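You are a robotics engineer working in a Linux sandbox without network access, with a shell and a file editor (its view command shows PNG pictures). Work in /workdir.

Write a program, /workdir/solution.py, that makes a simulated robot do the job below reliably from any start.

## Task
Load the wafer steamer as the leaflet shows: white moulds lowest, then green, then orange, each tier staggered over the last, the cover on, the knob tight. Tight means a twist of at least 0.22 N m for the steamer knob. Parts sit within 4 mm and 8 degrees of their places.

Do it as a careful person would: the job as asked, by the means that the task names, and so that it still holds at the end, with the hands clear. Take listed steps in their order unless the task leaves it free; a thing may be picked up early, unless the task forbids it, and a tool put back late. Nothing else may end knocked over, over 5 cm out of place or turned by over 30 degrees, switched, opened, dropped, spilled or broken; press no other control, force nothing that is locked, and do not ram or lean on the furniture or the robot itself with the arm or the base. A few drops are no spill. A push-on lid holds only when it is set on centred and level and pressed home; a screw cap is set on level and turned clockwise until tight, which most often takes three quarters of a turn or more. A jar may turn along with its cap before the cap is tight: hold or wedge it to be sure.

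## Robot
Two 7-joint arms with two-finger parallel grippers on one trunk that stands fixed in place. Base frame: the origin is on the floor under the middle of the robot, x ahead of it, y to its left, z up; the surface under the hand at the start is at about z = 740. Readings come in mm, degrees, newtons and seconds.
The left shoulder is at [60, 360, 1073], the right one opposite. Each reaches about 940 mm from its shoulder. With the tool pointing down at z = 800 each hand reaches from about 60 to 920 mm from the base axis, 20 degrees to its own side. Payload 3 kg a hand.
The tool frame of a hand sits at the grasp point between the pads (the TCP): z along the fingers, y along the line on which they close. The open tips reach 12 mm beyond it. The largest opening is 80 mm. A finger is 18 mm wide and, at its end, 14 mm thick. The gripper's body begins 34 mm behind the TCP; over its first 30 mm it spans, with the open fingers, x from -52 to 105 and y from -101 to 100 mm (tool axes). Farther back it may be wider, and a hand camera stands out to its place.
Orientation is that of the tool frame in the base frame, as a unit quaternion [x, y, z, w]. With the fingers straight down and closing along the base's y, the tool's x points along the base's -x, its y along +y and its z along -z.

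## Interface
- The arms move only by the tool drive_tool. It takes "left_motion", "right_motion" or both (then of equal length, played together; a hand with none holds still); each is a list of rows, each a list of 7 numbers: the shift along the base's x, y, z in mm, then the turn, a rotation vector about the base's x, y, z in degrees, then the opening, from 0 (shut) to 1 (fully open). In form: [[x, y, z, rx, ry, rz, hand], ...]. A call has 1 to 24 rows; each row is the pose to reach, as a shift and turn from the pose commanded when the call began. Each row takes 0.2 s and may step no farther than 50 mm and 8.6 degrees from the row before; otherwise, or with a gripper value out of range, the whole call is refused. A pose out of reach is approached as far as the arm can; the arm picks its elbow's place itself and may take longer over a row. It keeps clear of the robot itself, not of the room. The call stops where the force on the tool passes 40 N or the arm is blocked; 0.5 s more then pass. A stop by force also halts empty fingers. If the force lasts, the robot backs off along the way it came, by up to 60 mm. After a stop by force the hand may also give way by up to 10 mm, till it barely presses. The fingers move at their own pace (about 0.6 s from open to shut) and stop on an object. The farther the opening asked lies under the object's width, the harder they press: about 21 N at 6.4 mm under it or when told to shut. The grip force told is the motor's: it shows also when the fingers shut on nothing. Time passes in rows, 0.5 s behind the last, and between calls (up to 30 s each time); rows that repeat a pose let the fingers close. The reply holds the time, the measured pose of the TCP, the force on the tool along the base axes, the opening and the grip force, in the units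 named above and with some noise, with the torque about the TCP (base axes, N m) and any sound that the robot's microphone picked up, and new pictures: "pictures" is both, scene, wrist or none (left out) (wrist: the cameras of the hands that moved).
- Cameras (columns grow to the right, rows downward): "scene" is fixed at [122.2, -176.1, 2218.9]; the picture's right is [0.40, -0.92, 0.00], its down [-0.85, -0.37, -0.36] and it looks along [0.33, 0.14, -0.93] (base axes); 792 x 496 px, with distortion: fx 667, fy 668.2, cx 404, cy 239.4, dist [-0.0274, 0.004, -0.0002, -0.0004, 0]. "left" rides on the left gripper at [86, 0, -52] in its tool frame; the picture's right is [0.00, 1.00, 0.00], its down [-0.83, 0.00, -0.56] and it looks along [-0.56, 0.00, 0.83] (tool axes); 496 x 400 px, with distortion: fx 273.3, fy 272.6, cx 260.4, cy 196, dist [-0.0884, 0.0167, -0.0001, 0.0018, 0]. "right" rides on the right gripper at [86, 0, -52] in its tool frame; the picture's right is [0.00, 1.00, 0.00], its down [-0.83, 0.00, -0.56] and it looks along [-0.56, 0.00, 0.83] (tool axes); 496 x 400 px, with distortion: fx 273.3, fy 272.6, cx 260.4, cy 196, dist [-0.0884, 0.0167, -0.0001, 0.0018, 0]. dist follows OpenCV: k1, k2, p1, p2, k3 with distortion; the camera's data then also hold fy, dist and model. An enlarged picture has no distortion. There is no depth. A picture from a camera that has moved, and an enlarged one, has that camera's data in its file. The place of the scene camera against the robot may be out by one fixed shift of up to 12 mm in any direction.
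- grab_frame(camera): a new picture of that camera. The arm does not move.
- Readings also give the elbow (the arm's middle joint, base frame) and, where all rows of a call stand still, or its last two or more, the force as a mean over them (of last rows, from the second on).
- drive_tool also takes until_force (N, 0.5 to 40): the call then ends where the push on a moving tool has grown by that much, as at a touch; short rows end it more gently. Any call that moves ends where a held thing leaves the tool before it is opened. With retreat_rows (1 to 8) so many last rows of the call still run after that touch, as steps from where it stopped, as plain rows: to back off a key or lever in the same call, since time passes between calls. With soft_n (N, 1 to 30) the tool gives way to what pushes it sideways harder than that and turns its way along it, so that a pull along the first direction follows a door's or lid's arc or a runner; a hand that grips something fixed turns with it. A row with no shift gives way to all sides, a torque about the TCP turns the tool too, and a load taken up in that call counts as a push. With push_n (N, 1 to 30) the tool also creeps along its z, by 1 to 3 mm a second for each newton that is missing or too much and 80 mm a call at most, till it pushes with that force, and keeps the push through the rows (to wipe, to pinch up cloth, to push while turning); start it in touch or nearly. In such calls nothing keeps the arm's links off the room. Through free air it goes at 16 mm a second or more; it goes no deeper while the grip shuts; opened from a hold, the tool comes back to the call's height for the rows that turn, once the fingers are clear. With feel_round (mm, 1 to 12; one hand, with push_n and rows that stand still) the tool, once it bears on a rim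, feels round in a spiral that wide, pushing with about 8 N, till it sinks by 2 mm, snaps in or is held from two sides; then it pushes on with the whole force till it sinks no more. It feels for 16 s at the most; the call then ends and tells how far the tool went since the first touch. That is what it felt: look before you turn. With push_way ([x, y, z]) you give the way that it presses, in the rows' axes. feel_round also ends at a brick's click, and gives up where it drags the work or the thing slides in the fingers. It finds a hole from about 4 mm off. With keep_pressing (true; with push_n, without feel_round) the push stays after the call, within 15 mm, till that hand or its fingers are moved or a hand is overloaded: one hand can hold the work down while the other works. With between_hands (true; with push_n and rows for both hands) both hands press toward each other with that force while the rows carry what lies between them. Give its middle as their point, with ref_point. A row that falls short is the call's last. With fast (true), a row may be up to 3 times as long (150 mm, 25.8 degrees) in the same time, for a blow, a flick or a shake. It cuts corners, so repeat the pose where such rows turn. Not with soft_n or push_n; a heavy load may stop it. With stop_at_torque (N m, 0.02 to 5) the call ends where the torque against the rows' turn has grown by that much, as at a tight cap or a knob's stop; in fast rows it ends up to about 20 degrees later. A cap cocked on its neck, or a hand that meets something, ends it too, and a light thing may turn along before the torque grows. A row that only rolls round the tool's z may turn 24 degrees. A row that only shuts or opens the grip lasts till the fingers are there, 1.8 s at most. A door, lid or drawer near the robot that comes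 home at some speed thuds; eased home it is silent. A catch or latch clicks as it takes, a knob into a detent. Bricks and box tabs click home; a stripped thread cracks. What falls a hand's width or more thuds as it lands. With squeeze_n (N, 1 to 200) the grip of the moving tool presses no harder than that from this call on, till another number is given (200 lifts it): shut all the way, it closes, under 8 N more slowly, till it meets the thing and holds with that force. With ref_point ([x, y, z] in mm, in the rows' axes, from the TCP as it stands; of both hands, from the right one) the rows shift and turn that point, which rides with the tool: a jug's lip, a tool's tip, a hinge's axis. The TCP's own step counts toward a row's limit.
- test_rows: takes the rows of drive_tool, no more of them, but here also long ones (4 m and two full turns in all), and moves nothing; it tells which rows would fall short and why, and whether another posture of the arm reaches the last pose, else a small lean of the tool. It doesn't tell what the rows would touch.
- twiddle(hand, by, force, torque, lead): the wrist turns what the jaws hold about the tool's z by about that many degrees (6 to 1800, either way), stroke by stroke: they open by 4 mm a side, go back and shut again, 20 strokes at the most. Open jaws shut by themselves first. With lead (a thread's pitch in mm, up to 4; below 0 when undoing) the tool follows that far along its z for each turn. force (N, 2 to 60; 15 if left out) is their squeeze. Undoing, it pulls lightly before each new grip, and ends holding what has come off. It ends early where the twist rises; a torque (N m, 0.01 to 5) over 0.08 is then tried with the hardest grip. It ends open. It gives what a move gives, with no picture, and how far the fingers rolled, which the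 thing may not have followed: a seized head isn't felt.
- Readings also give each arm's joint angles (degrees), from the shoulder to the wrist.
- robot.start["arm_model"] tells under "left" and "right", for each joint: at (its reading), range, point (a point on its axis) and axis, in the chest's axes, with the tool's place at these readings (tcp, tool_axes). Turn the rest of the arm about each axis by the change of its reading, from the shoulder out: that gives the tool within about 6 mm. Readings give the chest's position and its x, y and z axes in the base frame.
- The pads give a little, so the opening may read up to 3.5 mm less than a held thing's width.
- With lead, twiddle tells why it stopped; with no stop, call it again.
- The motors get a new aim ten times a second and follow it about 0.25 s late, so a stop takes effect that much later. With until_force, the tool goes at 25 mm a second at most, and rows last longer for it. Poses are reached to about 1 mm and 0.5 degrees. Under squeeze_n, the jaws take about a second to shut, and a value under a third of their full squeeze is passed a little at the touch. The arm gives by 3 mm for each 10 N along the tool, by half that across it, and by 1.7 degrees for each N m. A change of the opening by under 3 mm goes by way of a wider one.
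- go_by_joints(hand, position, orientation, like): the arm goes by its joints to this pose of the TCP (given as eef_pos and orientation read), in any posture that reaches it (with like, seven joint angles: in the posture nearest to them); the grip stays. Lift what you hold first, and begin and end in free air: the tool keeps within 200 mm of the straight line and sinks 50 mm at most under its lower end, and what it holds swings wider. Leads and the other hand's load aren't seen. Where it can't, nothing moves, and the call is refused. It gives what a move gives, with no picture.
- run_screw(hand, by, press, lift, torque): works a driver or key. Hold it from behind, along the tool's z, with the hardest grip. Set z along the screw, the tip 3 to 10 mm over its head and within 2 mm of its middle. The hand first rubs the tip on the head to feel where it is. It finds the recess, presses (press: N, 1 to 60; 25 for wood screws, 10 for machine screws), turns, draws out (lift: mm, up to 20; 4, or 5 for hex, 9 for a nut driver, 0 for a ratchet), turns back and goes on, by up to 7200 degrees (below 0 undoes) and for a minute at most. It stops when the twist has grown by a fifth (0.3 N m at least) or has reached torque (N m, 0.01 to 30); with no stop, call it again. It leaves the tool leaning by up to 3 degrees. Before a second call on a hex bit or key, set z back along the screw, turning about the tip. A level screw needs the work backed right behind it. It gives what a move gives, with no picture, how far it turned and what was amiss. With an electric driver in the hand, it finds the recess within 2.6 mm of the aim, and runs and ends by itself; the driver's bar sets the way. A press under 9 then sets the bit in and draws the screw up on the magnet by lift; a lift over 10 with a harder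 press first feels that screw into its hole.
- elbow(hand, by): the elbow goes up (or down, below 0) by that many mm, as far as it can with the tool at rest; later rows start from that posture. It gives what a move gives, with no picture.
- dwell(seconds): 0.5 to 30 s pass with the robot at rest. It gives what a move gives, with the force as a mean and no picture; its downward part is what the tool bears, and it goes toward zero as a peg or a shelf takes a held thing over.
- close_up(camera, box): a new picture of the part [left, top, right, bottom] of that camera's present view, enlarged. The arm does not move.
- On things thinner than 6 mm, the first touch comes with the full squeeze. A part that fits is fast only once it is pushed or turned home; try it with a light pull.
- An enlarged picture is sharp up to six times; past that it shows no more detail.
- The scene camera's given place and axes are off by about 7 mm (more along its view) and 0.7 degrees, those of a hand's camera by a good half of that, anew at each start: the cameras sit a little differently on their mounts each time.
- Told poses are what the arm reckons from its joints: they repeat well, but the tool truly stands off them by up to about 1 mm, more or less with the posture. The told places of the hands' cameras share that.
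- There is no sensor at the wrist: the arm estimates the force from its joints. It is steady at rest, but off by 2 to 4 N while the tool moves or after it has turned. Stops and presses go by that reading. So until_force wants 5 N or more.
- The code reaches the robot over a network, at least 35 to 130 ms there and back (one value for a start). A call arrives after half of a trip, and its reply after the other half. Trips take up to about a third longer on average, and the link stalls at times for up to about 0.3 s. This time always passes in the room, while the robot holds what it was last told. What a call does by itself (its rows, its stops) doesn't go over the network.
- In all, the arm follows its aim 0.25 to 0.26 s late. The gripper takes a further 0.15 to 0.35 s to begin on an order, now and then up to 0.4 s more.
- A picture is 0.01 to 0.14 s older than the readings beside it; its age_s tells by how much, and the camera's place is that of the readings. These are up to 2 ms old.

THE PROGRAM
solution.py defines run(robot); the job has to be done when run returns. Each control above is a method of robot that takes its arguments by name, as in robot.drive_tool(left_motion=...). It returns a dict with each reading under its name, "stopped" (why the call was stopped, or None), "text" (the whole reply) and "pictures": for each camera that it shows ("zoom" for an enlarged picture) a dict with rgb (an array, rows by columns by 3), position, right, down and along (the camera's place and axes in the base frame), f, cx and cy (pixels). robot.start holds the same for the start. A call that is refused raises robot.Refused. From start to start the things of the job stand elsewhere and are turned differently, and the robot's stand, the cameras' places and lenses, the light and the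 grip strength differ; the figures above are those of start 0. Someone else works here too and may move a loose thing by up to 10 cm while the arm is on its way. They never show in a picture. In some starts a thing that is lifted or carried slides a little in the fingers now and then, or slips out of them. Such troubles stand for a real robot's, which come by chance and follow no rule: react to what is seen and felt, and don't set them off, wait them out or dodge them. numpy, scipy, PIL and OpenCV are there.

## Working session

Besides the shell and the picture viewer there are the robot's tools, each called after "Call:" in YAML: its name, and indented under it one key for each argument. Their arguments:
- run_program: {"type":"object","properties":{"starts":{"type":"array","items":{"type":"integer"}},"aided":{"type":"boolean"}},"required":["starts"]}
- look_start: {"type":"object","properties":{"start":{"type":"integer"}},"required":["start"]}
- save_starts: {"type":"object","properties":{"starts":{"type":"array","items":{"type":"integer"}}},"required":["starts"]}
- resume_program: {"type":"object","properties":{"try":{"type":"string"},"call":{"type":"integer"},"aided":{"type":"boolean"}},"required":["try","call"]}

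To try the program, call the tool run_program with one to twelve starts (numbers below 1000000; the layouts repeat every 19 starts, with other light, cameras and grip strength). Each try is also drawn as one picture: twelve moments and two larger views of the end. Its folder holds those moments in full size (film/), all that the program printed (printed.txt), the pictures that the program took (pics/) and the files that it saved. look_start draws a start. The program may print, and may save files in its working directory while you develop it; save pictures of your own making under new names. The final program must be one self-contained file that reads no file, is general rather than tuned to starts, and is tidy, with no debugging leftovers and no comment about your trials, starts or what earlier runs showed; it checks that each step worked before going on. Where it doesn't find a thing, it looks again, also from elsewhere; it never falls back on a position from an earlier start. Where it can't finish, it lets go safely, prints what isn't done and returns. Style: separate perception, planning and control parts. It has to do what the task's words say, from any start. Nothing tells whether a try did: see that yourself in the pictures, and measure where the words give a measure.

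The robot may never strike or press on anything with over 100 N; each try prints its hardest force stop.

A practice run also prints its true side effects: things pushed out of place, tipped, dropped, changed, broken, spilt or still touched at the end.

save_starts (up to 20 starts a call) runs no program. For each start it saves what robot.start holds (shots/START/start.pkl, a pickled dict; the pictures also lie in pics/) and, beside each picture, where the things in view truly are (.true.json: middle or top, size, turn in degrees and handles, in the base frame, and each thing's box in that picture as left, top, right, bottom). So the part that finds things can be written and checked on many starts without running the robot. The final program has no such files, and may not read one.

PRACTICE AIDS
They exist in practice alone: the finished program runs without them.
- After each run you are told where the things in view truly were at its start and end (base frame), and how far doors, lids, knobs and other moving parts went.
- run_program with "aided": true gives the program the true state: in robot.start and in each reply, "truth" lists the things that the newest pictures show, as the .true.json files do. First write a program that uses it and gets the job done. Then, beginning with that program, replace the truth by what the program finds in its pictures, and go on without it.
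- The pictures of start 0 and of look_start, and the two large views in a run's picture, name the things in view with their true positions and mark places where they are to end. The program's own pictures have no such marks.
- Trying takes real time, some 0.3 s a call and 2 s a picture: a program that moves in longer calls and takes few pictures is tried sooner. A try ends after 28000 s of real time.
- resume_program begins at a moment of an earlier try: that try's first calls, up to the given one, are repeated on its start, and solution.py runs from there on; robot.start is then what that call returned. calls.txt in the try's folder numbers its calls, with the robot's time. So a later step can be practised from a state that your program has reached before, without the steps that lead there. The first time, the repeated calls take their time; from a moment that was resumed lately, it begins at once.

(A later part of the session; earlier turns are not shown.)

```bash
cd /workdir && cat src/2_planning.py
```

```text
# =====================================================================================
# Planning
# =====================================================================================

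class Steamer:
    """What is on the foot so far, and where the next parts belong."""

    def __init__(self, centre):
        self.centre = centre
        self.hex_yaw = 0.0
        self.leaf_yaws = []
        self.filled = set()     # (tier, seat)
        self.covered = False
        self.knob_on = False

    def origin(self, table_z, height=0.0):
        return at_height(self.centre, table_z + height)

    def tier_origin(self, table_z, tier):
        return self.origin(table_z, COLLAR_TOP + tier * TIER_HEIGHT)

    def leaf_yaw(self, tier):
        return self.hex_yaw + 60.0 * tier

    def seat(self, table_z, tier, seat):
        offset = SEAT_DISTANCE * heading(self.leaf_yaws[tier] + LOBES[seat])
        return self.tier_origin(table_z, tier) + offset + PLATE_TOP * UP

    def built_up(self, tiers, centre):
        """The steamer as it will be at this place with so many tiers; one more stands for the cover."""
        steamer = Steamer(centre)
        steamer.leaf_yaws = [self.leaf_yaw(tier) for tier in range(min(tiers, len(TIER_COLOURS)))]
        steamer.filled = set(itertools.product(range(len(steamer.leaf_yaws)), range(len(LOBES))))
        steamer.covered = tiers > len(TIER_COLOURS)
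        return steamer

    def parts(self, table_z):
        parts = [Part(FOOT, self.origin(table_z))]
        parts += [Part(LEAF, self.tier_origin(table_z, t), yaw) for t, yaw in enumerate(self.leaf_yaws)]
        parts += [Part(MOULD, self.seat(table_z, *place)) for place in self.filled]
        if self.covered:
            parts.append(Part(COVER, self.origin(table_z, COVER_SEAT)))
        if self.knob_on:
            parts.append(Part(KNOB, self.origin(table_z, KNOB_START)))
        return parts

    def solids(self, table_z):
        return [solid for part in self.parts(table_z) for solid in part.solids]

    def top_outline(self):
        """What shows from above of the topmost wide part, that part's height, and its turn unless it is round."""
        tier = len(self.leaf_yaws) - 1
        if self.covered:
            return circle(*COVER.disc, 72), COVER_SEAT, None
        if tier < 0:
            return FOOT.outline, 0.0, None
        outlines = [lobe_outline(angle, (tier, seat) in self.filled) for seat, angle in enumerate(LOBES)]
        return np.vstack(outlines), COLLAR_TOP + tier * TIER_HEIGHT, self.leaf_yaws[tier]

    def solids_above(self, table_z, z):
        """The steamer cut off below this height."""
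        return [np.maximum(s, [-np.inf, -np.inf, z]) for s in self.solids(table_z) if s[:, 2].max() > z + 5]


class World:
    """The map of the table: loose parts, the steamer, and the tall things behind them."""

    def __init__(self):
        self.table_z = NOMINAL_TABLE_Z
        self.parts = []
        self.steamer = None
        self.table = np.zeros(TableGrid.cells.shape[:2], bool)
        self.backdrop = np.empty((0, 3))
        self.sides = (-np.inf, np.inf)

    def loose(self, kind, colour=None):
        return [p for p in self.parts if p.kind is kind and colour in (None, p.tints and colour_name(p.tints))]

    def forget(self, part):
        self.parts = [other for other in self.parts if other is not part]

    def note_parts(self, view, table_z):
        """Bring the map up to date with what a view shows."""
        if self.steamer and self.steamer.leaf_yaws:
            view = view.behind(self.steamer.solids(table_z))
        table, unseen = view.table_mask(), list(self.parts)
        for part in detect_parts(view, table_z):
            same = [p for p in unseen if p.kind is part.kind
                    and level_distance(p.position, part.position) < 1.5 * part.kind.disc[0]]
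            if same:
                unseen.remove(same[0])
                same[0].position, same[0].yaw = part.position, part.yaw
                same[0].tints += part.tints
            else:
                self.parts.append(part)
        lobes = [centre for leaf in self.loose(LEAF) for centre in leaf.lobes]
        for mould in self.loose(MOULD, "white"):        # a lobe seen alone looks like one
            if any(level_distance(mould.position, lobe) < 25 for lobe in lobes):
                self.forget(mould)
        for part in unseen:
            outline = part.kind.outline
            inside = part.position + (outline[:, :3] - 8 * outline[:, 3:]) @ part.rotation.T
            if (sample(table, view.project(inside)) * view.sees(inside)).mean() > 0.6:
                self.forget(part)

    def note_table(self, views):
        """Find the table's extent; a big bite out of it is something tall, such as the leaflet."""
        cells = TableGrid.cells + self.table_z * UP
        for view in views:
            self.table |= sample(view.table_mask() * view.clear, view.project(cells)) > 0.9
        labels, _ = ndimage.label(ndimage.binary_opening(self.table, iterations=3))
        self.table = ndimage.binary_fill_holes(labels == 1 + np.argmax(np.bincount(labels.ravel(), minlength=2)[1:]))
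        if not self.table.any():
            return
        self.sides = tuple(np.percentile(cells[self.table][:, 1], (1, 99)))
        hull = cv2.convexHull(cv2.findNonZero(self.table.astype(np.uint8)))
        hidden = (cv2.fillConvexPoly(np.zeros(self.table.shape, np.uint8), hull, 1) > 0) & ~self.table
        labels, _ = ndimage.label(ndimage.binary_opening(hidden, np.ones((9, 9))))
        tall = np.isin(labels, labels[ndimage.distance_transform_edt(labels) * TableGrid.STEP > 70])
        columns = np.flatnonzero(tall.any(axis=0))
        if len(columns):
            fronts = TableGrid.xs[tall[:, columns].argmax(axis=0)]
            ys = np.arange(TableGrid.ys[columns[0]] - 20, TableGrid.ys[columns[-1]] + 30, 20.0)
            self.backdrop = np.array([
                (np.interp(y, TableGrid.ys[columns], fronts) + back, y, self.table_z + z)
                for y in ys for z in np.arange(0, 281, 20) for back in np.arange(z / 2.1, 200, 40)])

    def obstacles(self, without=None, steamer_from=None):
        """Points on everything that stands on the table."""
        solids = [s for part in self.parts if part is not without and part.kind is not FOOT for s in part.solids]
        if self.steamer:
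            solids += self.steamer.solids_above(self.table_z, steamer_from or self.table_z - 5)
        return np.vstack(solids + [self.backdrop])

    def supports(self, spot):
        """Points near this spot on which a falling part may have come to rest."""
        points = np.vstack([s for part in self.parts for s in part.solids] + self.steamer.solids(self.table_z))
        return points[(level_distance(points, spot) < 170) & (points[:, 2] > self.table_z + 2)]

    def explains(self, sighting):
        """Whether what looks like a fallen part is a known one, or the ring of a seat."""
        known = self.parts + self.steamer.parts(self.table_z)
        places = [part.position for part in known if part.kind is sighting.kind]
        if sighting.kind is MOULD:
            places += [centre + (z - MOULD.height) * UP for leaf in known if leaf.kind is LEAF
                       for centre in leaf.lobes for z in (PLATE_TOP, SEAT_RING_TOP)]
        return any(np.linalg.norm((sighting.position - place) / [6, 6, 8]) < 1 for place in places)

    def with_steamer(self, steamer):
        world = copy.copy(self)
        world.steamer = steamer
        return world

    def free_spots(self, radius):
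        """Places on the table with room for a part of this radius, and the room to spare."""
        room = ndimage.distance_transform_edt(self.table)[::10, ::10].ravel() * TableGrid.STEP - 20
        spots = (TableGrid.cells[::10, ::10] + self.table_z * UP).reshape(-1, 3)
        for part in self.parts:
            room = np.minimum(room, level_distance(spots, part.position) - part.kind.radius)
        room = np.minimum(room, level_distance(spots, self.steamer.centre) - COVER.radius - 45) - radius
        return spots[room > 12], room[room > 12]


class Kinematics:
    """An arm's model, used to keep to postures well inside its reach and its joints' ranges."""

    def __init__(self, model, chest_position, chest_axes):
        chest = np.array(chest_axes, float)
        self.home = np.array(model["at"], float)
        self.points = np.array(model["point"]) @ chest + chest_position
        self.axes = np.array(model["axis"]) @ chest
        self.tcp = np.array(model["tcp"]) @ chest + chest_position
        self.rotation = (np.array(model["tool_axes"]) @ chest).T
        self.low, self.high = (np.array(model["range"], float) + [12, -12]).T
        self.low[3:6] = 42, -115, 14      # elbow not straight, wrist not flipped
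        self.high[4] = 115

    @property
    def shoulder(self):
        return self.points[0]

    @property
    def easy_spot(self):
        return self.shoulder * [1, 0.72, 1] + [470, 0, 0]

    def forward(self, angles):
        rotation, shift = Rotation.identity(len(angles)), np.zeros((len(angles), 3))
        points, axes = [], []
        for joint in range(7):
            points.append(rotation.apply(self.points[joint]) + shift)
            axes.append(rotation.apply(self.axes[joint]))
            turn = Rotation.from_rotvec(axes[-1] * (angles - self.home)[:, joint:joint + 1], degrees=True)
            rotation, shift = turn * rotation, turn.apply(shift - points[-1]) + points[-1]
        return (np.stack(points, axis=1), np.stack(axes, axis=1),
                rotation.apply(self.tcp) + shift, rotation.as_matrix() @ self.rotation)

    def solve(self, poses):
        """For each pose: the degrees to spare at the tightest joint, and the joints' places."""
        positions, yaws, tilts = (np.array([getattr(p, name) for p in poses], float)
                                  for name in ("position", "yaw", "tilt"))
        angles = np.tile(self.home, (len(poses), 1))
        for progress in np.linspace(0.1, 2.5, 25):
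            points, axes, tcp, rotation = self.forward(angles)
            share = min(progress, 1.0)
            wanted = tool_rotation(yaws * share, tilts * np.clip(progress - 1, 0, 1))
            error = np.hstack([(self.tcp + (positions - self.tcp) * share - tcp) / 300,
                               np.cross(rotation, wanted, axis=1).sum(axis=2) / 2])
            jacobian = np.concatenate([np.cross(axes, tcp[:, None] - points) / 300, axes], axis=2)
            pull = np.linalg.solve(jacobian.transpose(0, 2, 1) @ jacobian + 1e-3 * np.eye(6), error[..., None])
            angles += np.clip(np.degrees(jacobian @ pull)[..., 0], -25, 25)
        spare = np.minimum(angles - self.low, self.high - angles).min(axis=1)
        return np.where(np.linalg.norm(error, axis=1) < 0.003, spare, -90.0), points


def clearance(pose, opening, obstacles):
    """Least distance from the hand at this pose to the obstacle points."""
    near = obstacles[level_distance(obstacles, pose.position) < 260]
    boxes = np.concatenate([HAND_BOXES, finger_boxes(opening)])
    local = ((near - pose.position) @ pose.rotation)[:, None]
    outside = np.maximum(np.maximum(boxes[..., 0] - local, local - boxes[..., 1]), 0)
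    return np.sqrt((outside ** 2).sum(axis=-1).min(initial=1e4))


def rate_poses(kinematics, world, poses, opening, obstacles):
    """How good each pose is for working at; minus infinity if it is out of reach or touches something."""
    spare, joints = kinematics.solve(poses)
    scores = np.full(len(poses), -np.inf)
    for k in np.flatnonzero(spare > 0):
        wrist = np.array([joints[k, 5], poses[k].position - 210 * poses[k].rotation[:, 2]])
        if wrist[:, 1].min() < world.sides[0] - 20 or wrist[:, 1].max() > world.sides[1] + 20:
            continue
        room = clearance(poses[k], opening, obstacles)
        if room > 3 and np.linalg.norm(obstacles[:, None] - wrist, axis=-1).min(initial=1e3) > 90:
            scores[k] = min(room, 14) / 5 + min(spare[k], 25) / 15
    return scores


GRIP_TILTS = {
    FOOT: (44.0,),      # the rod passes between the palm and the camera
    LEAF: (44.0,),
    MOULD: (0.0, 10.0, -10.0, 20.0, -20.0),
    COVER: (0.0, 15.0, -15.0, 30.0),
    KNOB: (0.0,),
}
TABLE_TILTS = (0.0, 15.0, -15.0, -24.0, 30.0, 44.0)


def tool_yaws(kinematics):
    return np.sign(kinematics.shoulder[1]) * np.arange(-210.0, 131.0, 10.0)


def pick_yaws(kinematics, part, goal_yaw=None):
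    yaws = tool_yaws(kinematics)
    if goal_yaw is not None:
        return yaws + wrap(part.yaw - goal_yaw, 10.0)
    if part.kind in (KNOB, FOOT):       # each pad across two of the six lobes or corners
        return yaws[yaws % 60 == 0] + wrap(part.yaw, 60.0)
    return yaws


def grip_pose(kind, position, yaw, tilt):
    """The pads on the part, with the fingertips' lowest corner equally high at any tilt."""
    dip = 9 * (np.cos(np.radians(tilt)) + abs(np.sin(np.radians(tilt))) - 1)
    return pose_with(PAD_CENTRE, position + (kind.grip_height + dip) * UP, yaw, tilt)


def grip_options(kinematics, world, kind, position, yaws, tilts, obstacles):
    """(score, pose) of the workable ways to hold a part that stands at this place."""
    poses = [grip_pose(kind, position, yaw, tilt) for tilt in tilts for yaw in yaws]
    scores = rate_poses(kinematics, world, poses, kind.opening, obstacles) if poses else []
    return [(score - abs(pose.tilt) / 50, pose) for score, pose in zip(scores, poses) if np.isfinite(score)]


def best_pose(options):
    return max(options, key=lambda option: option[0], default=(0, None))[1]


@dataclass(frozen=True)
class Transfer:
    part: Part
    goal: np.ndarray
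    score: float
    pick: ToolPose
    place: ToolPose


def plan_transfer(kinematics, world, part, goal, goal_yaw=None):
    """The best way for one arm to take a part and set it at the goal, or None."""
    kind, yaws = part.kind, tool_yaws(kinematics)
    if goal[2] < world.table_z + 8:
        tilts, steamer_from = TABLE_TILTS, None
    else:
        tilts, steamer_from = GRIP_TILTS[kind], goal[2] if kind is MOULD else np.inf
    places = grip_options(kinematics, world, kind, goal, yaws, tilts, world.obstacles(part, steamer_from))
    picks = grip_options(kinematics, world, kind, part.position, pick_yaws(kinematics, part, goal_yaw),
                         {pose.tilt for _, pose in places}, world.obstacles(part))
    transfers = [Transfer(part, goal, a + b - abs(place.yaw - pick.yaw) / 300, pick, place)
                 for a, pick in picks for b, place in places if pick.tilt == place.tilt
                 and (goal_yaw is None or abs(wrap(place.yaw - pick.yaw + part.yaw - goal_yaw, kind.symmetry)) < 1)]
    return max(transfers, key=lambda t: t.score, default=None)


def spare_spots(world, radius, near):
    """A few roomy places on the table, near a point."""
    spots, room = world.free_spots(radius)
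    return spots[np.argsort(level_distance(spots, near) - 3 * np.minimum(room, 50))][:48:8]


def plan_relay(giver, taker, world, part, goal):
    """How `giver` brings the part to a spot from which `taker` can bring it to the goal, or None."""
    for spot in spare_spots(world, part.kind.radius, (giver.easy_spot + taker.easy_spot) / 2):
        if plan_transfer(taker, world, replace(part, position=spot), goal):
            if transfer := plan_transfer(giver, world, part, spot):
                return transfer
    return None


def plan_rescue(kinematics, world, part):
    """A grip on a part that has fallen onto something, with the closing line across its lean; or None."""
    obstacles, options = world.obstacles(part), []
    for yaw in pick_yaws(kinematics, part):
        pitch, roll, _ = np.degrees(np.arcsin(np.clip(part.rotation[:, 2] @ about_z(yaw), -1, 1)))
        if abs(roll) < 11:
            grips = grip_options(kinematics, world, part.kind, part.upright_position, [yaw],
                                 pitch + np.array(TABLE_TILTS), obstacles)
            options += [(score - abs(roll) / 4, pose) for score, pose in grips]
    return best_pose(options)


def plan_put_aside(kinematics, world, load, pose):
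    """A free spot for a held part and the tool's yaw there; or None."""
    for spot in spare_spots(world, load.kind.radius, (pose.position + kinematics.easy_spot) / 2):
        options = grip_options(kinematics, world, load.kind, spot, tool_yaws(kinematics), [load.tilt],
                               world.obstacles())
        if options:
            return spot, best_pose((score - abs(p.yaw - pose.yaw) / 150, p) for score, p in options).yaw
    return None


def plan_site(arms, world):
    """The place nearest to the foot's own at which every seat is within reach."""
    foot = world.steamer.centre
    arms = sorted(arms, key=lambda kinematics: level_distance(kinematics.shoulder, foot))

    def can_fill(site, tier, seat):
        steamer = world.steamer.built_up(tier + 1, site)
        steamer.filled.remove((tier, seat))
        goal = steamer.seat(world.table_z, tier, seat)
        obstacles = np.vstack(steamer.solids_above(world.table_z, goal[2]) + [world.backdrop])
        return any(len(grip_options(kinematics, world, MOULD, goal, tool_yaws(kinematics), GRIP_TILTS[MOULD],
                                    obstacles)) > 2 for kinematics in arms)

    for shift in (0, 30, 47, 80, 120, 170):
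        site = foot + shift * heading(bearing(arms[0].shoulder - foot))
        if all(can_fill(site, *place) for place in itertools.product(range(2), range(len(LOBES)))):
            return site
    return foot


def parts_in_the_way(arms, world, site):
    """Loose parts that a steamer at this site would hem in before their turn."""
    hemmed = []
    for part in world.parts:
        if part.kind is FOOT or level_distance(part.position, site) > 200:
            continue
        tiers = {LEAF: 2, COVER: 3, KNOB: 4}.get(part.kind) or TIER_COLOURS.index(colour_name(part.tints)) + 1
        obstacles = np.vstack(world.steamer.built_up(tiers, site).solids(world.table_z) + [world.backdrop])
        ways = sum(len(grip_options(kinematics, world, part.kind, part.position, pick_yaws(kinematics, part),
                                    GRIP_TILTS[part.kind], obstacles)) for kinematics in arms)
        if ways < 2 or level_distance(part.position, site) < LEAF.radius + part.kind.radius + 6:
            hemmed.append(part)
    return hemmed


def plan_view(kinematics, world, target, distance, tilts, near_yaw):
    """A pose whose camera looks at the target, from straight above if the tilt allows; or None."""
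    poses = []
    for tilt, yaw in itertools.product(tilts, tool_yaws(kinematics)):
        sight = -UP if tilt >= 20 else tool_rotation(yaw, tilt) @ CAMERA_AXIS
        poses.append(pose_with(CAMERA_MOUNT, target - distance * sight, yaw, tilt))
    scores = rate_poses(kinematics, world, poses, FULL_OPENING, world.obstacles())
    scores -= [abs(p.yaw - near_yaw) / 60 + tilts.index(p.tilt) for p in poses]
    return poses[np.argmax(scores)] if np.isfinite(scores.max()) else None


def between(a, b, share):
    return ToolPose(a.position + (b.position - a.position) * share,
                    a.yaw + (b.yaw - a.yaw) * share, a.tilt + (b.tilt - a.tilt) * share)


def plan_track(kinematics, start, goal):
    """Closely spaced poses from start to goal, bowed toward easy reach where the straight line is not."""
    count = int(max(level_distance(start.position, goal.position) / 18,
                    np.hypot(goal.yaw - start.yaw, goal.tilt - start.tilt) / 9)) + 2
    shares = np.linspace(0, 1, count)
    line = [between(start, goal, share) for share in shares]
    tracks = [[between(pose, ToolPose(at_height(kinematics.easy_spot, pose.position[2]), pose.yaw),
                       bow * np.sin(np.pi * share)) for pose, share in zip(line, shares)]
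              for bow in (0.0, 0.15, 0.3, 0.5)]
    spare = kinematics.solve(sum(tracks, []))[0].reshape(len(tracks), count).min(axis=1)
    return tracks[np.argmax(np.minimum(spare, -3) - np.arange(len(tracks)))]


def plan_route(kinematics, start, goal, obstacles, load):
    """Corners of a route that keeps low and rises only where something is in the way."""
    lowest = min(start.position[2], goal.position[2])

    def is_clear(pose):
        if clearance(pose, FULL_OPENING, obstacles) < 18:
            return False
        if load is None:
            return True
        underside = pose.position + pose.rotation @ load.offset
        beneath = obstacles[level_distance(obstacles, underside) < load.kind.radius + 20]
        return not (beneath[:, 2] > underside[2] - 14).any()

    poses = []
    for pose in plan_track(kinematics, start, goal):
        pose = pose.raised(lowest - pose.position[2])
        while not is_clear(pose):
            pose = pose.raised(12.0)
        poses.append(pose)
    heights = np.array([pose.position[2] for pose in poses])
    needed = ndimage.maximum_filter1d(heights, 3)
    needed[[0, -1]] = np.maximum(needed[[0, -1]], [start.position[2], goal.position[2]])
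    index = np.arange(len(poses))
    ramped = (needed - 20.0 * np.abs(np.subtract.outer(index, index))).max(axis=1)
    return [pose.raised(rise) for pose, rise in zip(poses, ramped - heights)] + [goal]


def pace(corners, step, turn=7.5):
    """Poses along the corners, one for each row, starting and ending gently."""
    values = np.array([[*c.position, c.yaw, c.tilt] for c in corners])
    change = np.diff(values, axis=0)
    rows = np.maximum(np.linalg.norm(change[:, :3], axis=1) / step, np.linalg.norm(change[:, 3:], axis=1) / turn)
    marks = np.concatenate([[0], np.cumsum(rows + 1e-6)])
    if marks[-1] < 0.4:
        return [corners[-1]]
    speeds = np.array([0.3, 0.7] + [1.0] * max(0, int(np.ceil(marks[-1])) - 2) + [0.7, 0.3])
    stations = np.cumsum(speeds) / speeds.sum() * marks[-1]
    paced = np.column_stack([np.interp(stations, marks, column) for column in values.T])
    return [ToolPose(row[:3], row[3], row[4]) for row in paced]


@dataclass(frozen=True, eq=False)
class Load:
    """A held part and its pose in the tool frame."""
    part: Part
    offset: np.ndarray
    rotation: np.ndarray

    @property
    def kind(self):
        return self.part.kind

    @property
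    def tilt(self):
        """The tool's tilt that holds the part level."""
        return float(np.degrees(np.arctan2(self.rotation[0, 2], -self.rotation[2, 2])))

    def pose_for(self, position, tool_yaw, part_yaw=None):
        """The tool pose that stands the part level at this place, turned to `part_yaw` if given."""
        if part_yaw is not None:
            tool_yaw += wrap(part_yaw - bearing(tool_rotation(tool_yaw, self.tilt) @ self.rotation[:, 0]),
                             self.kind.symmetry)
        return pose_with(self.offset, position, tool_yaw, self.tilt)
```

```bash
cd /workdir && sed -n 1,330p src/3_control.py
```

```text
# =====================================================================================
# Control
# =====================================================================================

TRIES = 6
LIFT = 45.0             # clears every loose part


class Setback(Exception):
    """A step did not work out; it may be tried again."""


def require(condition, trouble):
    if not condition:
        raise Setback(trouble)


class Arm:
    """One arm with its gripper and its camera."""

    def __init__(self, robot, side):
        self.robot, self.side = robot, side
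        self.outward = 1.0 if side == "left" else -1.0
        self.reply = robot.start
        self.kinematics = Kinematics(robot.start["arm_model"][side], robot.start["chest position"],
                                     robot.start["chest axes"])
        self.aim = ToolPose(self.reading("eef_pos"))     # the pose last commanded
        self.aim_rotation = self.rotation
        self.opening = FULL_OPENING
        self.load = None
        self.picture = None                              # the last full one
        self.mounting_error = np.zeros(6)
        self.table_z = NOMINAL_TABLE_Z

    def call(self, control, **arguments):
        try:
            return getattr(self.robot, control)(**arguments)
        except self.robot.Refused as refusal:
            raise Setback(f"{control} was refused: {refusal}") from refusal

    def reading(self, name):
        return np.array(self.reply[f"{self.side}_{name}"], float)

    @property
    def rotation(self):
        return Rotation.from_quat(self.reading("orientation")).as_matrix()

    @property
    def pose(self):
        rotation = self.rotation
        yaw = self.aim.yaw + wrap(bearing(rotation[:, 1]) - 90 - self.aim.yaw)
        return ToolPose(self.reading("eef_pos"), yaw, float(np.degrees(np.arctan2(rotation[2, 0], -rotation[2, 2]))))

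    @property
    def held_pose(self):
        return self.pose.position + self.rotation @ self.load.offset, self.rotation @ self.load.rotation

    def hold(self, part, position, rotation):
        """Note where the held part is, given its pose in the base frame."""
        self.load = Load(part, (position - self.pose.position) @ self.rotation, self.rotation.T @ rotation)

    def check_load(self):
        if self.load and (self.reading("width") < self.load.kind.grip_width - 8
                          or "left the tool" in (self.reply["stopped"] or "")):
            name, self.load = self.load.kind.name, None
            raise Setback(f"the {name} left the fingers")

    # ----- moving -----

    def drive(self, poses, **options):
        """One call through these poses; returns why it was stopped, or None."""
        rows = [np.concatenate([pose.position - self.aim.position,
                                Rotation.from_matrix(pose.rotation @ self.aim_rotation.T).as_rotvec(degrees=True),
                                [self.opening / FULL_OPENING]]).tolist() for pose in poses]
        self.reply = self.call("drive_tool", **{f"{self.side}_motion": rows}, **options)
        if self.reply["stopped"] or np.linalg.norm(self.reading("eef_pos") - poses[-1].position) > 6:
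            self.aim = between(self.aim, poses[-1], 0.5)
            self.adopt_pose()
            return self.reply["stopped"] or "out of reach"
        self.aim, self.aim_rotation = poses[-1], poses[-1].rotation
        return None

    def adopt_pose(self, share=1.0):
        """Draw the record of the commanded pose toward the measured one."""
        turn = Rotation.from_matrix(self.rotation @ self.aim_rotation.T).as_rotvec()
        self.aim = between(self.aim, self.pose, share)
        self.aim_rotation = Rotation.from_rotvec(share * turn).as_matrix() @ self.aim_rotation

    def stand(self, rows=1, **options):
        still = [[0.0] * 6 + [self.opening / FULL_OPENING]] * rows
        self.reply = self.call("drive_tool", **{f"{self.side}_motion": still}, **options)

    def set_opening(self, opening):
        if opening != self.opening:
            self.opening = opening
            self.stand()

    def move(self, *corners, step=40.0):
        """Move through free air."""
        poses = pace([self.aim, *corners], min(step, 28.0) if self.load else step)
        for first in range(0, len(poses), 24):
            stopped = self.drive(poses[first:first + 24])
            self.check_load()
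            require(not stopped, f"the {self.side} arm was held up: {stopped}")
        self.adopt_pose(0.15)

    def rise_to(self, height):
        """Move straight up until the tool is this high over the table."""
        rise = self.table_z + height - self.aim.position[2]
        if rise > 0:
            self.move(self.aim.raised(rise), step=20)

    def feel_to(self, pose):
        """Move slowly until the pose or a light touch; returns how far above the pose the tool ends."""
        start, way = self.aim, pose.position - self.aim.position
        count = int(np.clip(np.linalg.norm(way) / 4, 2, 24))
        if self.drive([between(start, pose, (k + 1) / count) for k in range(count)], until_force=8.0):
            self.check_load()
            self.aim = between(start, pose, (self.pose.position - start.position) @ way / max(way @ way, 1.0))
            self.aim_rotation = self.aim.rotation
        self.check_load()
        return self.pose.position[2] - pose.position[2]

    def feel_round(self):
        """Let a held part that bears on the rod's tip find it with its bore."""
        self.stand(2, push_n=8.0, feel_round=4.0, push_way=[0, 0, -1])
        self.adopt_pose()
        self.check_load()

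    def twiddle(self, by):
        """Spin the knob clockwise down its thread, by this many degrees or until it meets the cover."""
        wrist, self.load = self.reading("joint angles")[-1], None
        self.reply = self.call("twiddle", hand=self.side, by=by, torque=0.2, lead=THREAD_PITCH)
        self.aim = replace(self.aim, yaw=self.aim.yaw + wrist - self.reading("joint angles")[-1])
        self.adopt_pose()
        self.opening = KNOB.opening

    def wring(self):
        """Turn the knob on by a little, pressing the steamer down so that it stays; returns the twist."""
        self.set_opening(0.0)
        start, pressed = self.aim, self.aim.raised(-4)
        self.drive([between(start, pressed, share) for share in (0.4, 0.7, 1.0, 1.0)]
                   + [replace(pressed, yaw=pressed.yaw - turn) for turn in (3, 6, 9, 12)])
        strained = self.reading("wrist_torque")[2]
        self.set_opening(KNOB.opening)
        twist = strained - self.reading("wrist_torque")[2]
        self.move(replace(start, yaw=self.aim.yaw))
        return twist

    # ----- looking -----

    def camera_box(self, points):
        """The part of the camera's picture that holds these points, with some room around them."""
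        along = self.rotation @ CAMERA_AXIS
        right = self.rotation[:, 1]
        picture = dict(self.picture, position=self.pose.position + self.rotation @ CAMERA_MOUNT,
                       right=right, down=np.cross(along, right), along=along)
        pixels = View(picture, self.mounting_error).project(points)
        size = np.array(self.picture["rgb"].shape[1::-1])
        half = np.clip(((np.ptp(pixels, axis=0) + 24) / size).max(), 1 / 6, 1) * size / 2
        middle = np.clip((pixels.min(axis=0) + pixels.max(axis=0)) / 2, half, size - half)
        return [int(v) for v in (*(middle - half), *(middle + half))]

    def look(self, at=None):
        """A new view; enlarged around the points `at` if these are given."""
        if at is None:
            self.stand(pictures="wrist")
            picture = self.picture = self.reply["pictures"][self.side]
        else:
            self.stand()
            picture = self.call("close_up", camera=self.side, box=self.camera_box(at))["pictures"]["zoom"]
        self.check_load()
        view = View(picture, self.mounting_error)
        if self.load and at is not None:        # a small part's rim shows between the fingers
            return view
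        margin = 1.0 if self.mounting_error.any() else 4.0
        return view.behind(hand_solids(self.pose.position, self.rotation, float(self.reading("width")), margin))

    def look_at(self, kind, position):
        """A view of a part close by, enlarged if it is small."""
        return self.look(position + cylinder(kind.radius + 4, -4, kind.height + 4) if kind.radius < 30 else None)

    def look_in_hand(self):
        """Measure anew how the held part sits between the pads."""
        view = self.look_at(self.load.kind, self.held_pose[0])
        match = fit_close(view, self.load.kind, *self.held_pose)
        require(match.convincing, f"the held {self.load.kind.name} is not seen well")
        self.hold(self.load.part, match.position, match.rotation)
        return view


class Job:
    """The steps of the leaflet."""

    def __init__(self, robot):
        self.world = World()
        self.arms = [Arm(robot, "left"), Arm(robot, "right")]
        self.busy_arm = self.arms[0]
        self.taken = None       # the part that was picked up and has not been seen to arrive

    @property
    def steamer(self):
        return self.world.steamer

    # ----- getting about -----

    def by_nearness(self, point):
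        return sorted(self.arms, key=lambda arm: level_distance(arm.kinematics.shoulder, point))

    def busy_first(self):
        return sorted(self.arms, key=lambda arm: arm is not self.busy_arm)

    def follow_route(self, arm, pose):
        arm.move(*plan_route(arm.kinematics, arm.pose, pose, self.world.obstacles(), arm.load))

    def park(self, arm):
        rest = ToolPose(np.array([400.0, 470.0 * arm.outward, self.world.table_z + 310]))
        if np.linalg.norm(arm.pose.position - rest.position) > 10 or abs(arm.pose.yaw) > 5:
            self.follow_route(arm, rest)

    def travel(self, arm, pose):
        for other in self.arms:
            if other is not arm:
                self.park(other)
        self.busy_arm = arm
        if not arm.load:
            arm.opening = FULL_OPENING
        self.follow_route(arm, pose)

    # ----- looking at the table -----

    def sweep(self, arm, shift=0.0):
        """Views of the arm's half of the table."""
        views = []
        for x, y, height in ((400, 470, 310), (620, 440, 290), (620, 110, 290), (420, 110, 310)):
            station = np.array([x + shift, (y - shift) * arm.outward, self.world.table_z + height])
            self.travel(arm, ToolPose(station, shift * arm.outward))
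            views.append(arm.look())
            self.world.note_parts(views[-1], arm.table_z)
        return views

    def calibrate(self, arm, views):
        """Look at the nearest parts from all round to learn how the camera sits on the hand."""
        easy = arm.kinematics.easy_spot
        marks = [p.position for p in self.world.parts if p.kind in (LEAF, MOULD)] or [easy]
        nearest = min(marks, key=lambda p: level_distance(p, easy))
        spot = at_height(easy + np.clip(nearest - easy, -200, [130, 200, 0]), self.world.table_z)
        for yaw, tilt in ((60, 0), (60, 36), (-50, 0), (-130, 40), (-150, 0)):
            yaw *= arm.outward
            pose = ToolPose(spot - 35 * heading(yaw) * (tilt == 0) + 190 * UP, yaw, tilt)
            if arm.kinematics.solve([pose])[0][0] > 0:
                self.travel(arm, pose)
                views.append(arm.look())
        result = calibrate(views, arm.table_z)
        require(result, f"the {arm.side} camera sees too few parts")
        arm.mounting_error, arm.table_z = result

    def survey(self):
        seen = []
        for arm in self.arms[::-1]:
            views = self.sweep(arm)
            self.calibrate(arm, views)
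            seen += [(view, arm.table_z) for view in views]
        self.world.table_z = np.mean([arm.table_z for arm in self.arms])
        self.world.parts = []
        for view, table_z in seen:
            self.world.note_parts(view, table_z)
        self.world.note_table([view for view, _ in seen])
        self.world.steamer = Steamer(self.find(FOOT)[0].position)

    def find(self, kind, colour=None):
        """The loose parts of this sort; if the map has none, the table is searched from ever other places."""
        for shift, arm in itertools.product((0.0, 40.0), self.busy_first()):
            if not self.world.loose(kind, colour):
                self.sweep(arm, shift)
        require(self.world.loose(kind, colour), f"no {colour or 'loose'} {kind.name} is to be seen")
        return self.world.loose(kind, colour)

    # ----- looking at the steamer -----

    def locate_steamer(self, arm, view):
        """Fit the steamer's topmost wide part in a view; returns whether it was found."""
        steamer = self.steamer
        outline, height, yaw = steamer.top_outline()
        origin = steamer.origin(arm.table_z, height)
        past_moulds = view.behind(steamer.solids_above(arm.table_z, origin[2] + PLATE_TOP))
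        matches = []
        for sight, reach, turn in ((past_moulds, 8, 8), (view, 8, 8), (view, 110, 30)):
            if not any(match.convincing and match.support > 0.65 for match in matches):
                matches.append(fit_level(sight, outline, origin, yaw or 0.0, reach, 0 if yaw is None else turn))
        match = best_supported(matches)
        if match.convincing:
            steamer.centre = match.position
            if yaw is not None:
                steamer.leaf_yaws[-1] = match.yaw
        return match.convincing

    def sight_steamer(self, arm, near_yaw):
        """Bring the camera straight over the rod, wherever the steamer stands by now."""
        steamer = self.steamer
        for _ in range(3):
            before = steamer.origin(arm.table_z, ROD_TOP + 25 * steamer.knob_on)
            pose = plan_view(arm.kinematics, self.world, before, 130.0, (44.0, 34.0, 20.0), near_yaw)
            require(pose, "the camera cannot be brought over the rod")
            self.travel(arm, pose)
            view = arm.look()
            require(self.locate_steamer(arm, view), "the steamer is not seen")
            if level_distance(before, steamer.centre) < 6:
                return arm.move(replace(pose, position=pose.position + at_height(steamer.centre - view.position, 0)))
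        raise Setback("the steamer does not stay in its place")

    def look_down_rod(self, arm, near_yaw):
        """Measure the rod's place and the turn of its hexagon."""
        steamer = self.steamer
        self.sight_steamer(arm, near_yaw)
        if steamer.covered:
            outline, turn = circle(TIP_RADIUS, ROD_TOP), 0
        elif len(steamer.leaf_yaws) == len(TIER_COLOURS):
            outline, turn = hexagon(BORE_RADIUS, COLLAR_TOP + len(TIER_COLOURS) * TIER_HEIGHT, hole=True), 30
        else:
            outline, turn = hexagon(HEX_RADIUS, HEX_TOP), 30
        origin = steamer.origin(arm.table_z)
        view = arm.look(origin + circle(8, outline[0, 2])[:, :3])
        match = fit_rod(view, outline, origin, turn)
        require(match.convincing, "the rod is not seen well")
        steamer.centre = match.position
        if turn:
            known = steamer.leaf_yaws[-1] - 60.0 * (len(steamer.leaf_yaws) - 1) if steamer.leaf_yaws else 0.0
            steamer.hex_yaw = known + wrap(match.yaw - known, 60.0)
```

```bash
cd /workdir && sed -n 330,650p src/3_control.py
```

```text
    # ----- handling -----

    def choose(self, kind, colour, goal, goal_yaw=None, arms=None):
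        """An arm and its way to bring a part to the goal. If need be, the part is first moved into its reach."""
        arms = arms or self.arms
        for _ in range(2):
            parts = sorted(self.find(kind, colour), key=lambda part: level_distance(part.position, goal))
            options = [(arm, plan) for arm in arms for part in parts
                       if (plan := plan_transfer(arm.kinematics, self.world, part, goal, goal_yaw))]
            if options:
                return max(options, key=lambda o: o[1].score + 0.7 * (o[0] is self.busy_arm)
                           - level_distance(o[1].part.position, goal) / 1500)
            self.move_on_table((giver, plan_relay(giver.kinematics, taker.kinematics, self.world, part, goal))
                               for part, giver, taker in itertools.product(parts, self.arms, arms))
        raise Setback(f"the {kind.name} cannot be brought to its place")

    def move_on_table(self, options):
        """Carry out the first of these (arm, transfer or None) that there is."""
        arm, plan = next((option for option in options if option[1]), (None, None))
        require(plan, "a part or its place is out of reach")
        self.pick(arm, plan.part, plan.pick)
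        self.set_down(arm, plan.goal, plan.place.yaw)

    def pick(self, arm, part, pose):
        """Lift a part with about this grip; returns a view of it in the hand."""
        kind, planned, world = part.kind, replace(part), self.world
        self.travel(arm, pose.raised(70))
        view = arm.look()
        if not part.perched:
            world.note_parts(view, arm.table_z)
            require(part in world.parts, f"the {kind.name} is no longer where it was")
            part.position = at_height(part.position, arm.table_z)
        match = fit_standing(view, kind, part.position, part.rotation)
        if not match.convincing:
            world.forget(part)
            raise Setback(f"the {kind.name} is not seen where it was")
        turn = wrap(match.yaw - planned.yaw, kind.symmetry) if kind.symmetry else 0.0
        pose = grip_pose(kind, replace(part, position=match.position).upright_position, pose.yaw + turn, pose.tilt)
        require(level_distance(match.position, planned.position) < 15 and abs(turn) < 12
                and clearance(pose, kind.opening, world.obstacles(part)) > 1.5,
                f"things round the {kind.name} are not as they were")
        arm.opening = kind.opening
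        arm.move(pose.raised(32))
        require(arm.feel_to(pose) < 2, f"the fingers met something above the {kind.name}")
        arm.set_opening(0.0)
        if abs(arm.reading("width") - kind.grip_width) > 5:
            arm.set_opening(kind.opening)
            raise Setback(f"the fingers missed the {kind.name}")
        world.forget(part)
        self.taken = part
        arm.hold(part, match.position, match.rotation)
        arm.move(pose.raised(LIFT), step=15)
        return arm.look_in_hand()

    def release(self, arm, height):
        """Let go and rise to this height over the table."""
        kind, arm.load = arm.load.kind, None
        arm.set_opening(kind.opening)
        arm.rise_to(height)

    def set_down(self, arm, spot, tool_yaw):
        """Stand the held part on the table."""
        spot = at_height(spot, arm.table_z)
        self.travel(arm, arm.load.pose_for(spot + LIFT * UP, tool_yaw))
        arm.feel_to(arm.load.pose_for(spot - 3 * UP, tool_yaw))
        self.world.parts.append(Part(arm.load.kind, spot, bearing(arm.held_pose[1][:, 0]), arm.load.part.tints))
        self.taken = None
        self.release(arm, 90.0)

    def put_aside(self, arm):
        plan = plan_put_aside(arm.kinematics, self.world, arm.load, arm.aim)
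        require(plan, f"there is no room to put the {arm.load.kind.name} down")
        self.set_down(arm, *plan)

    def look_down_on(self, spot):
        """An arm and its two views of a spot, from a little apart."""
        for arm in self.busy_first():
            if pose := plan_view(arm.kinematics, self.world, at_height(spot, arm.table_z), 270.0,
                                 (20.0, 34.0, 10.0), arm.aim.yaw):
                views = []
                for shift in (-45.0, 45.0):
                    self.travel(arm, replace(pose, position=pose.position + shift * pose.rotation[:, 1]))
                    views.append(arm.look())
                return arm, views
        raise Setback("no camera can be brought over the spot")

    def retrieve(self, goal=None, goal_yaw=None):
        """See that a part that was lost on its way stands on the table; returns True if it is at its goal instead."""
        part, world = self.taken, self.world
        if part is None:
            return False
        count, stop = len(world.loose(part.kind)), self.busy_arm.pose.position
        way_back = (part.position - stop) * min(1.0, 70.0 / (level_distance(part.position, stop) + 1.0))
        for spot in (stop + way_back, self.steamer.centre, part.position):
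            arm, views = self.look_down_on(spot)
            if level_distance(spot, self.steamer.centre) < 150:
                self.locate_steamer(arm, views[0])
            sightings = find_perched(views, part.kind, world.supports(spot), arm.table_z)
            if fallen := next((s for s in sightings if not world.explains(s)), None):
                if goal is not None and fallen.is_at(goal, goal_yaw):
                    return True
                self.rescue(replace(fallen, tints=part.tints))
                break
            for view in views:
                world.note_parts(view, arm.table_z)
            if len(world.loose(part.kind)) > count:
                break
        self.taken = None
        return False

    def rescue(self, part):
        for arm in self.busy_first():
            if pose := plan_rescue(arm.kinematics, self.world, part):
                self.pick(arm, part, pose)
                return self.put_aside(arm)
        raise Setback(f"the fallen {part.kind.name} cannot be gripped")

    def fetch_for_rod(self, kind, height, tier=None):
        """Hold a part just over the rod, a leaf turned as its tier needs; returns the arm."""
        steamer = self.steamer
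        arm, plan = self.choose(kind, None, steamer.origin(self.world.table_z, height))
        self.look_down_rod(arm, plan.place.yaw)
        yaw = steamer.leaf_yaw(tier) if kind is LEAF else None
        arm, plan = self.choose(kind, None, steamer.origin(self.world.table_z, height), yaw, [arm])
        self.pick(arm, plan.part, plan.pick)
        self.travel(arm, arm.load.pose_for(steamer.origin(arm.table_z, ROD_TOP + 20), plan.place.yaw, yaw))
        arm.look_in_hand()
        arm.move(arm.load.pose_for(steamer.origin(arm.table_z, ROD_TOP + 5), plan.place.yaw, yaw))
        return arm

    def slide_down(self, arm, height, slack):
        """Lower the held part along the rod until it rests with its underside within `slack` of this height."""
        kind, yaw = arm.load.kind, arm.aim.yaw
        for twist in (0, 4, -4, 8, -8, 0):
            arm.feel_to(arm.aim.raised(arm.table_z + height - 5.5 - arm.held_pose[0][2]))
            reached = arm.held_pose[0][2] - arm.table_z
            require(reached > height - 4, f"nothing bears the {kind.name}")
            if reached < height + slack:
                return
            if kind is LEAF and reached < ROD_TOP - 8:
                arm.drive([replace(arm.aim.raised(3), yaw=yaw), replace(arm.aim.raised(3), yaw=yaw + twist)])
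            else:
                arm.feel_round()
        raise Setback(f"the {kind.name} does not go down the rod")

    # ----- the steps -----

    def make_room(self):
        """Move aside what the steamer would hem in, and draw the foot nearer if it is too far to load."""
        world, kinematics = self.world, [arm.kinematics for arm in self.arms]
        self.retrieve()
        nearest = self.by_nearness(self.steamer.centre)[0]
        self.look_down_rod(nearest, -100 * nearest.outward)
        site = plan_site(kinematics, world)
        for part in parts_in_the_way(kinematics, world, site):
            near = (part.position + nearest.kinematics.easy_spot) / 2
            self.move_on_table((arm, plan_transfer(arm.kinematics, world, part, spot))
                               for spot in spare_spots(world.with_steamer(Steamer(site)), part.kind.radius, near)
                               for arm in self.by_nearness(part.position))
        if level_distance(site, self.steamer.centre) > 1:
            self.slide_foot(nearest, site)

    def slide_foot(self, arm, site):
        foot = Part(FOOT, self.steamer.origin(arm.table_z), self.steamer.hex_yaw)
        pose = best_pose(grip_options(arm.kinematics, self.world, FOOT, foot.position, pick_yaws(arm.kinematics, foot),
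                                      GRIP_TILTS[FOOT], self.world.obstacles(steamer_from=np.inf)))
        require(pose, "the foot is out of reach")
        self.travel(arm, pose.raised(ROD_TOP + 35 - FOOT.grip_height))
        arm.opening = FOOT.opening
        require(arm.feel_to(pose) < 3, "the fingers met something beside the rod")
        arm.set_opening(0.0)
        arm.move(replace(pose, position=pose.position + at_height(site - foot.position, 0)), step=5)
        self.steamer.centre = site
        arm.set_opening(FOOT.opening)
        arm.rise_to(ROD_TOP + 35)
        self.look_down_rod(arm, pose.yaw)

    def add_leaf(self, tier):
        steamer, height = self.steamer, COLLAR_TOP + tier * TIER_HEIGHT
        if not self.retrieve(steamer.origin(self.world.table_z, height), steamer.leaf_yaw(tier)):
            arm = self.fetch_for_rod(LEAF, height, tier)
            self.slide_down(arm, height, 3.0)
            self.release(arm, ROD_TOP + 35)
            self.check_placed(arm, LEAF, steamer.origin(arm.table_z, height), steamer.leaf_yaw(tier))
        steamer.leaf_yaws.append(steamer.leaf_yaw(tier))

    def add_mould(self, tier, seat):
        steamer, colour = self.steamer, TIER_COLOURS[tier]
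        if not self.retrieve(steamer.seat(self.world.table_z, tier, seat)):
            arm, plan = self.choose(MOULD, colour, steamer.seat(self.world.table_z, tier, seat))
            view = self.pick(arm, plan.part, plan.pick)
            plan.part.tints.append(mould_tint(view, arm.held_pose[0]))
            require(colour_name(plan.part.tints) == colour, f"the mould is not {colour}")
            self.travel(arm, arm.load.pose_for(plan.goal + 100 * UP, plan.place.yaw))
            require(self.locate_steamer(arm, arm.look().behind(Part(MOULD, arm.held_pose[0]).solids)),
                    "the seat is not seen")
            goal = steamer.seat(arm.table_z, tier, seat)
            require(level_distance(goal, plan.goal) < 12, "the seat has moved")
            arm.look_in_hand()
            pose = arm.load.pose_for(goal, plan.place.yaw)
            arm.move(pose.raised(95))
            require(arm.feel_to(pose.raised(-1)) < 5, "the mould met something above its seat")
            self.release(arm, ROD_TOP + 35)
            self.check_placed(arm, MOULD, goal)
        steamer.filled.add((tier, seat))

    def add_cover(self):
        if not self.retrieve(self.steamer.origin(self.world.table_z, COVER_SEAT)):
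            arm = self.fetch_for_rod(COVER, COVER_SEAT)
            self.slide_down(arm, COVER_SEAT, 3.0)
            self.release(arm, ROD_TOP + 45)
            self.check_placed(arm, COVER, self.steamer.origin(arm.table_z, COVER_SEAT))
        self.steamer.covered = True

    def check_placed(self, arm, kind, goal, yaw=0.0):
        view = arm.look_at(kind, goal)
        if kind is MOULD:
            view = view.behind(self.steamer.solids_above(arm.table_z, goal[2] + 15))
        match = fit_standing(view, kind, goal, about_z(yaw))
        least = 0.35 if kind is MOULD else 0.5      # a steel rim hardly stands out from a steel leaf
        require(match.support > least and level_distance(match.position, goal) < 4
                and abs(wrap(match.yaw - yaw)) < 8, f"the {kind.name} is not seen in its place")

    def add_knob(self):
        if not self.retrieve(self.steamer.origin(self.world.table_z, KNOB_START)):
            arm = self.fetch_for_rod(KNOB, KNOB_START)
            self.slide_down(arm, KNOB_START, 1.5)
            arm.twiddle(360.0)
            self.centre_on_knob(arm)
        self.steamer.knob_on = True

    def centre_on_knob(self, arm):
        """Bring the open fingers round the knob, each pad across two lobes; returns its gap to the cover."""
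        expected = self.steamer.origin(arm.table_z, (KNOB_SEAT + KNOB_START) / 2)
        if np.linalg.norm(arm.pose.position - expected) > 30:
            self.sight_steamer(arm, arm.aim.yaw)
            expected = at_height(self.steamer.centre, expected[2])
            pose = best_pose(grip_options(arm.kinematics, self.world, KNOB, expected, tool_yaws(arm.kinematics),
                                          GRIP_TILTS[KNOB], self.world.obstacles(steamer_from=np.inf)))
            require(pose, "the knob is out of reach")
            self.travel(arm, pose.raised(30))
        match = fit_knob(arm.look_at(KNOB, expected), expected)
        require(match.support > 0.6, "the knob is not seen on the rod")
        self.steamer.centre = match.position
        yaw = arm.aim.yaw + (25 if arm.reading("joint angles")[-1] > 90 else 0)
        arm.opening = KNOB.opening
        arm.move(grip_pose(KNOB, match.position, yaw + wrap(match.yaw - yaw, KNOB.symmetry), 0.0))
        return match.position[2] - arm.table_z - KNOB_SEAT

    def tighten_knob(self):
        """Spin the knob down, then wring it until the twists read clearly over what is asked."""
        arm, loose, surplus = self.busy_arm, False, 0.0
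        for _ in range(16):
            gap = self.centre_on_knob(arm)
            if loose or gap > 1.2:
                arm.twiddle(float(np.clip(360 * gap / THREAD_PITCH + 150, 180, 1080)))
                loose = False
                continue
            twist = arm.wring()
            loose = twist < TIGHT_TWIST / 2
            surplus = max(0.0, surplus + twist - TIGHT_TWIST)
            if surplus > TIGHT_TWIST:
                return arm.rise_to(ROD_TOP + 70)
        raise Setback("the knob does not get tight")

    def steps(self):
        steps = [("survey", self.survey, ()), ("making room", self.make_room, ())]
        for tier, colour in enumerate(TIER_COLOURS):
            steps.append((f"leaf {tier + 1}", self.add_leaf, (tier,)))
            steps += [(f"{colour} mould {seat + 1}", self.add_mould, (tier, seat)) for seat in range(len(LOBES))]
        return steps + [("cover", self.add_cover, ()), ("knob", self.add_knob, ()),
                        ("tightening", self.tighten_knob, ())]

    def recover(self):
        """Get clear and put down what is held."""
        arm = self.busy_arm
        if not arm.load and not arm.opening:
            arm.set_opening(FULL_OPENING / 2)
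        arm.rise_to(ROD_TOP + 70)
        if arm.load:
            self.put_aside(arm)
        elif not self.taken:
            arm.opening = FULL_OPENING
            self.world.note_parts(arm.look(), arm.table_z)

    def attempt(self, name, action, arguments):
        """Try a step until it works; returns whether it did."""
        for count in range(TRIES):
            try:
                if count:
                    self.recover()
                action(*arguments)
                self.taken = None
                return True
            except Setback as setback:
                print(f"{name}: {setback}")
        return False

    def finish(self):
        """Leave with empty hands, clear of everything."""
        if self.busy_arm.load:
            self.recover()
        for arm in self.arms:
            arm.rise_to(ROD_TOP + 70)
            self.park(arm)


def run(robot):
    job = Job(robot)
    steps = job.steps()
    while steps and job.attempt(*steps[0]):
        steps.pop(0)
    job.attempt("clearing the hands", job.finish, ())
    if steps:
        print("Not done:", ", ".join(name for name, _, _ in steps))
    else:
        print("The steamer is loaded and its knob is tight.")
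```

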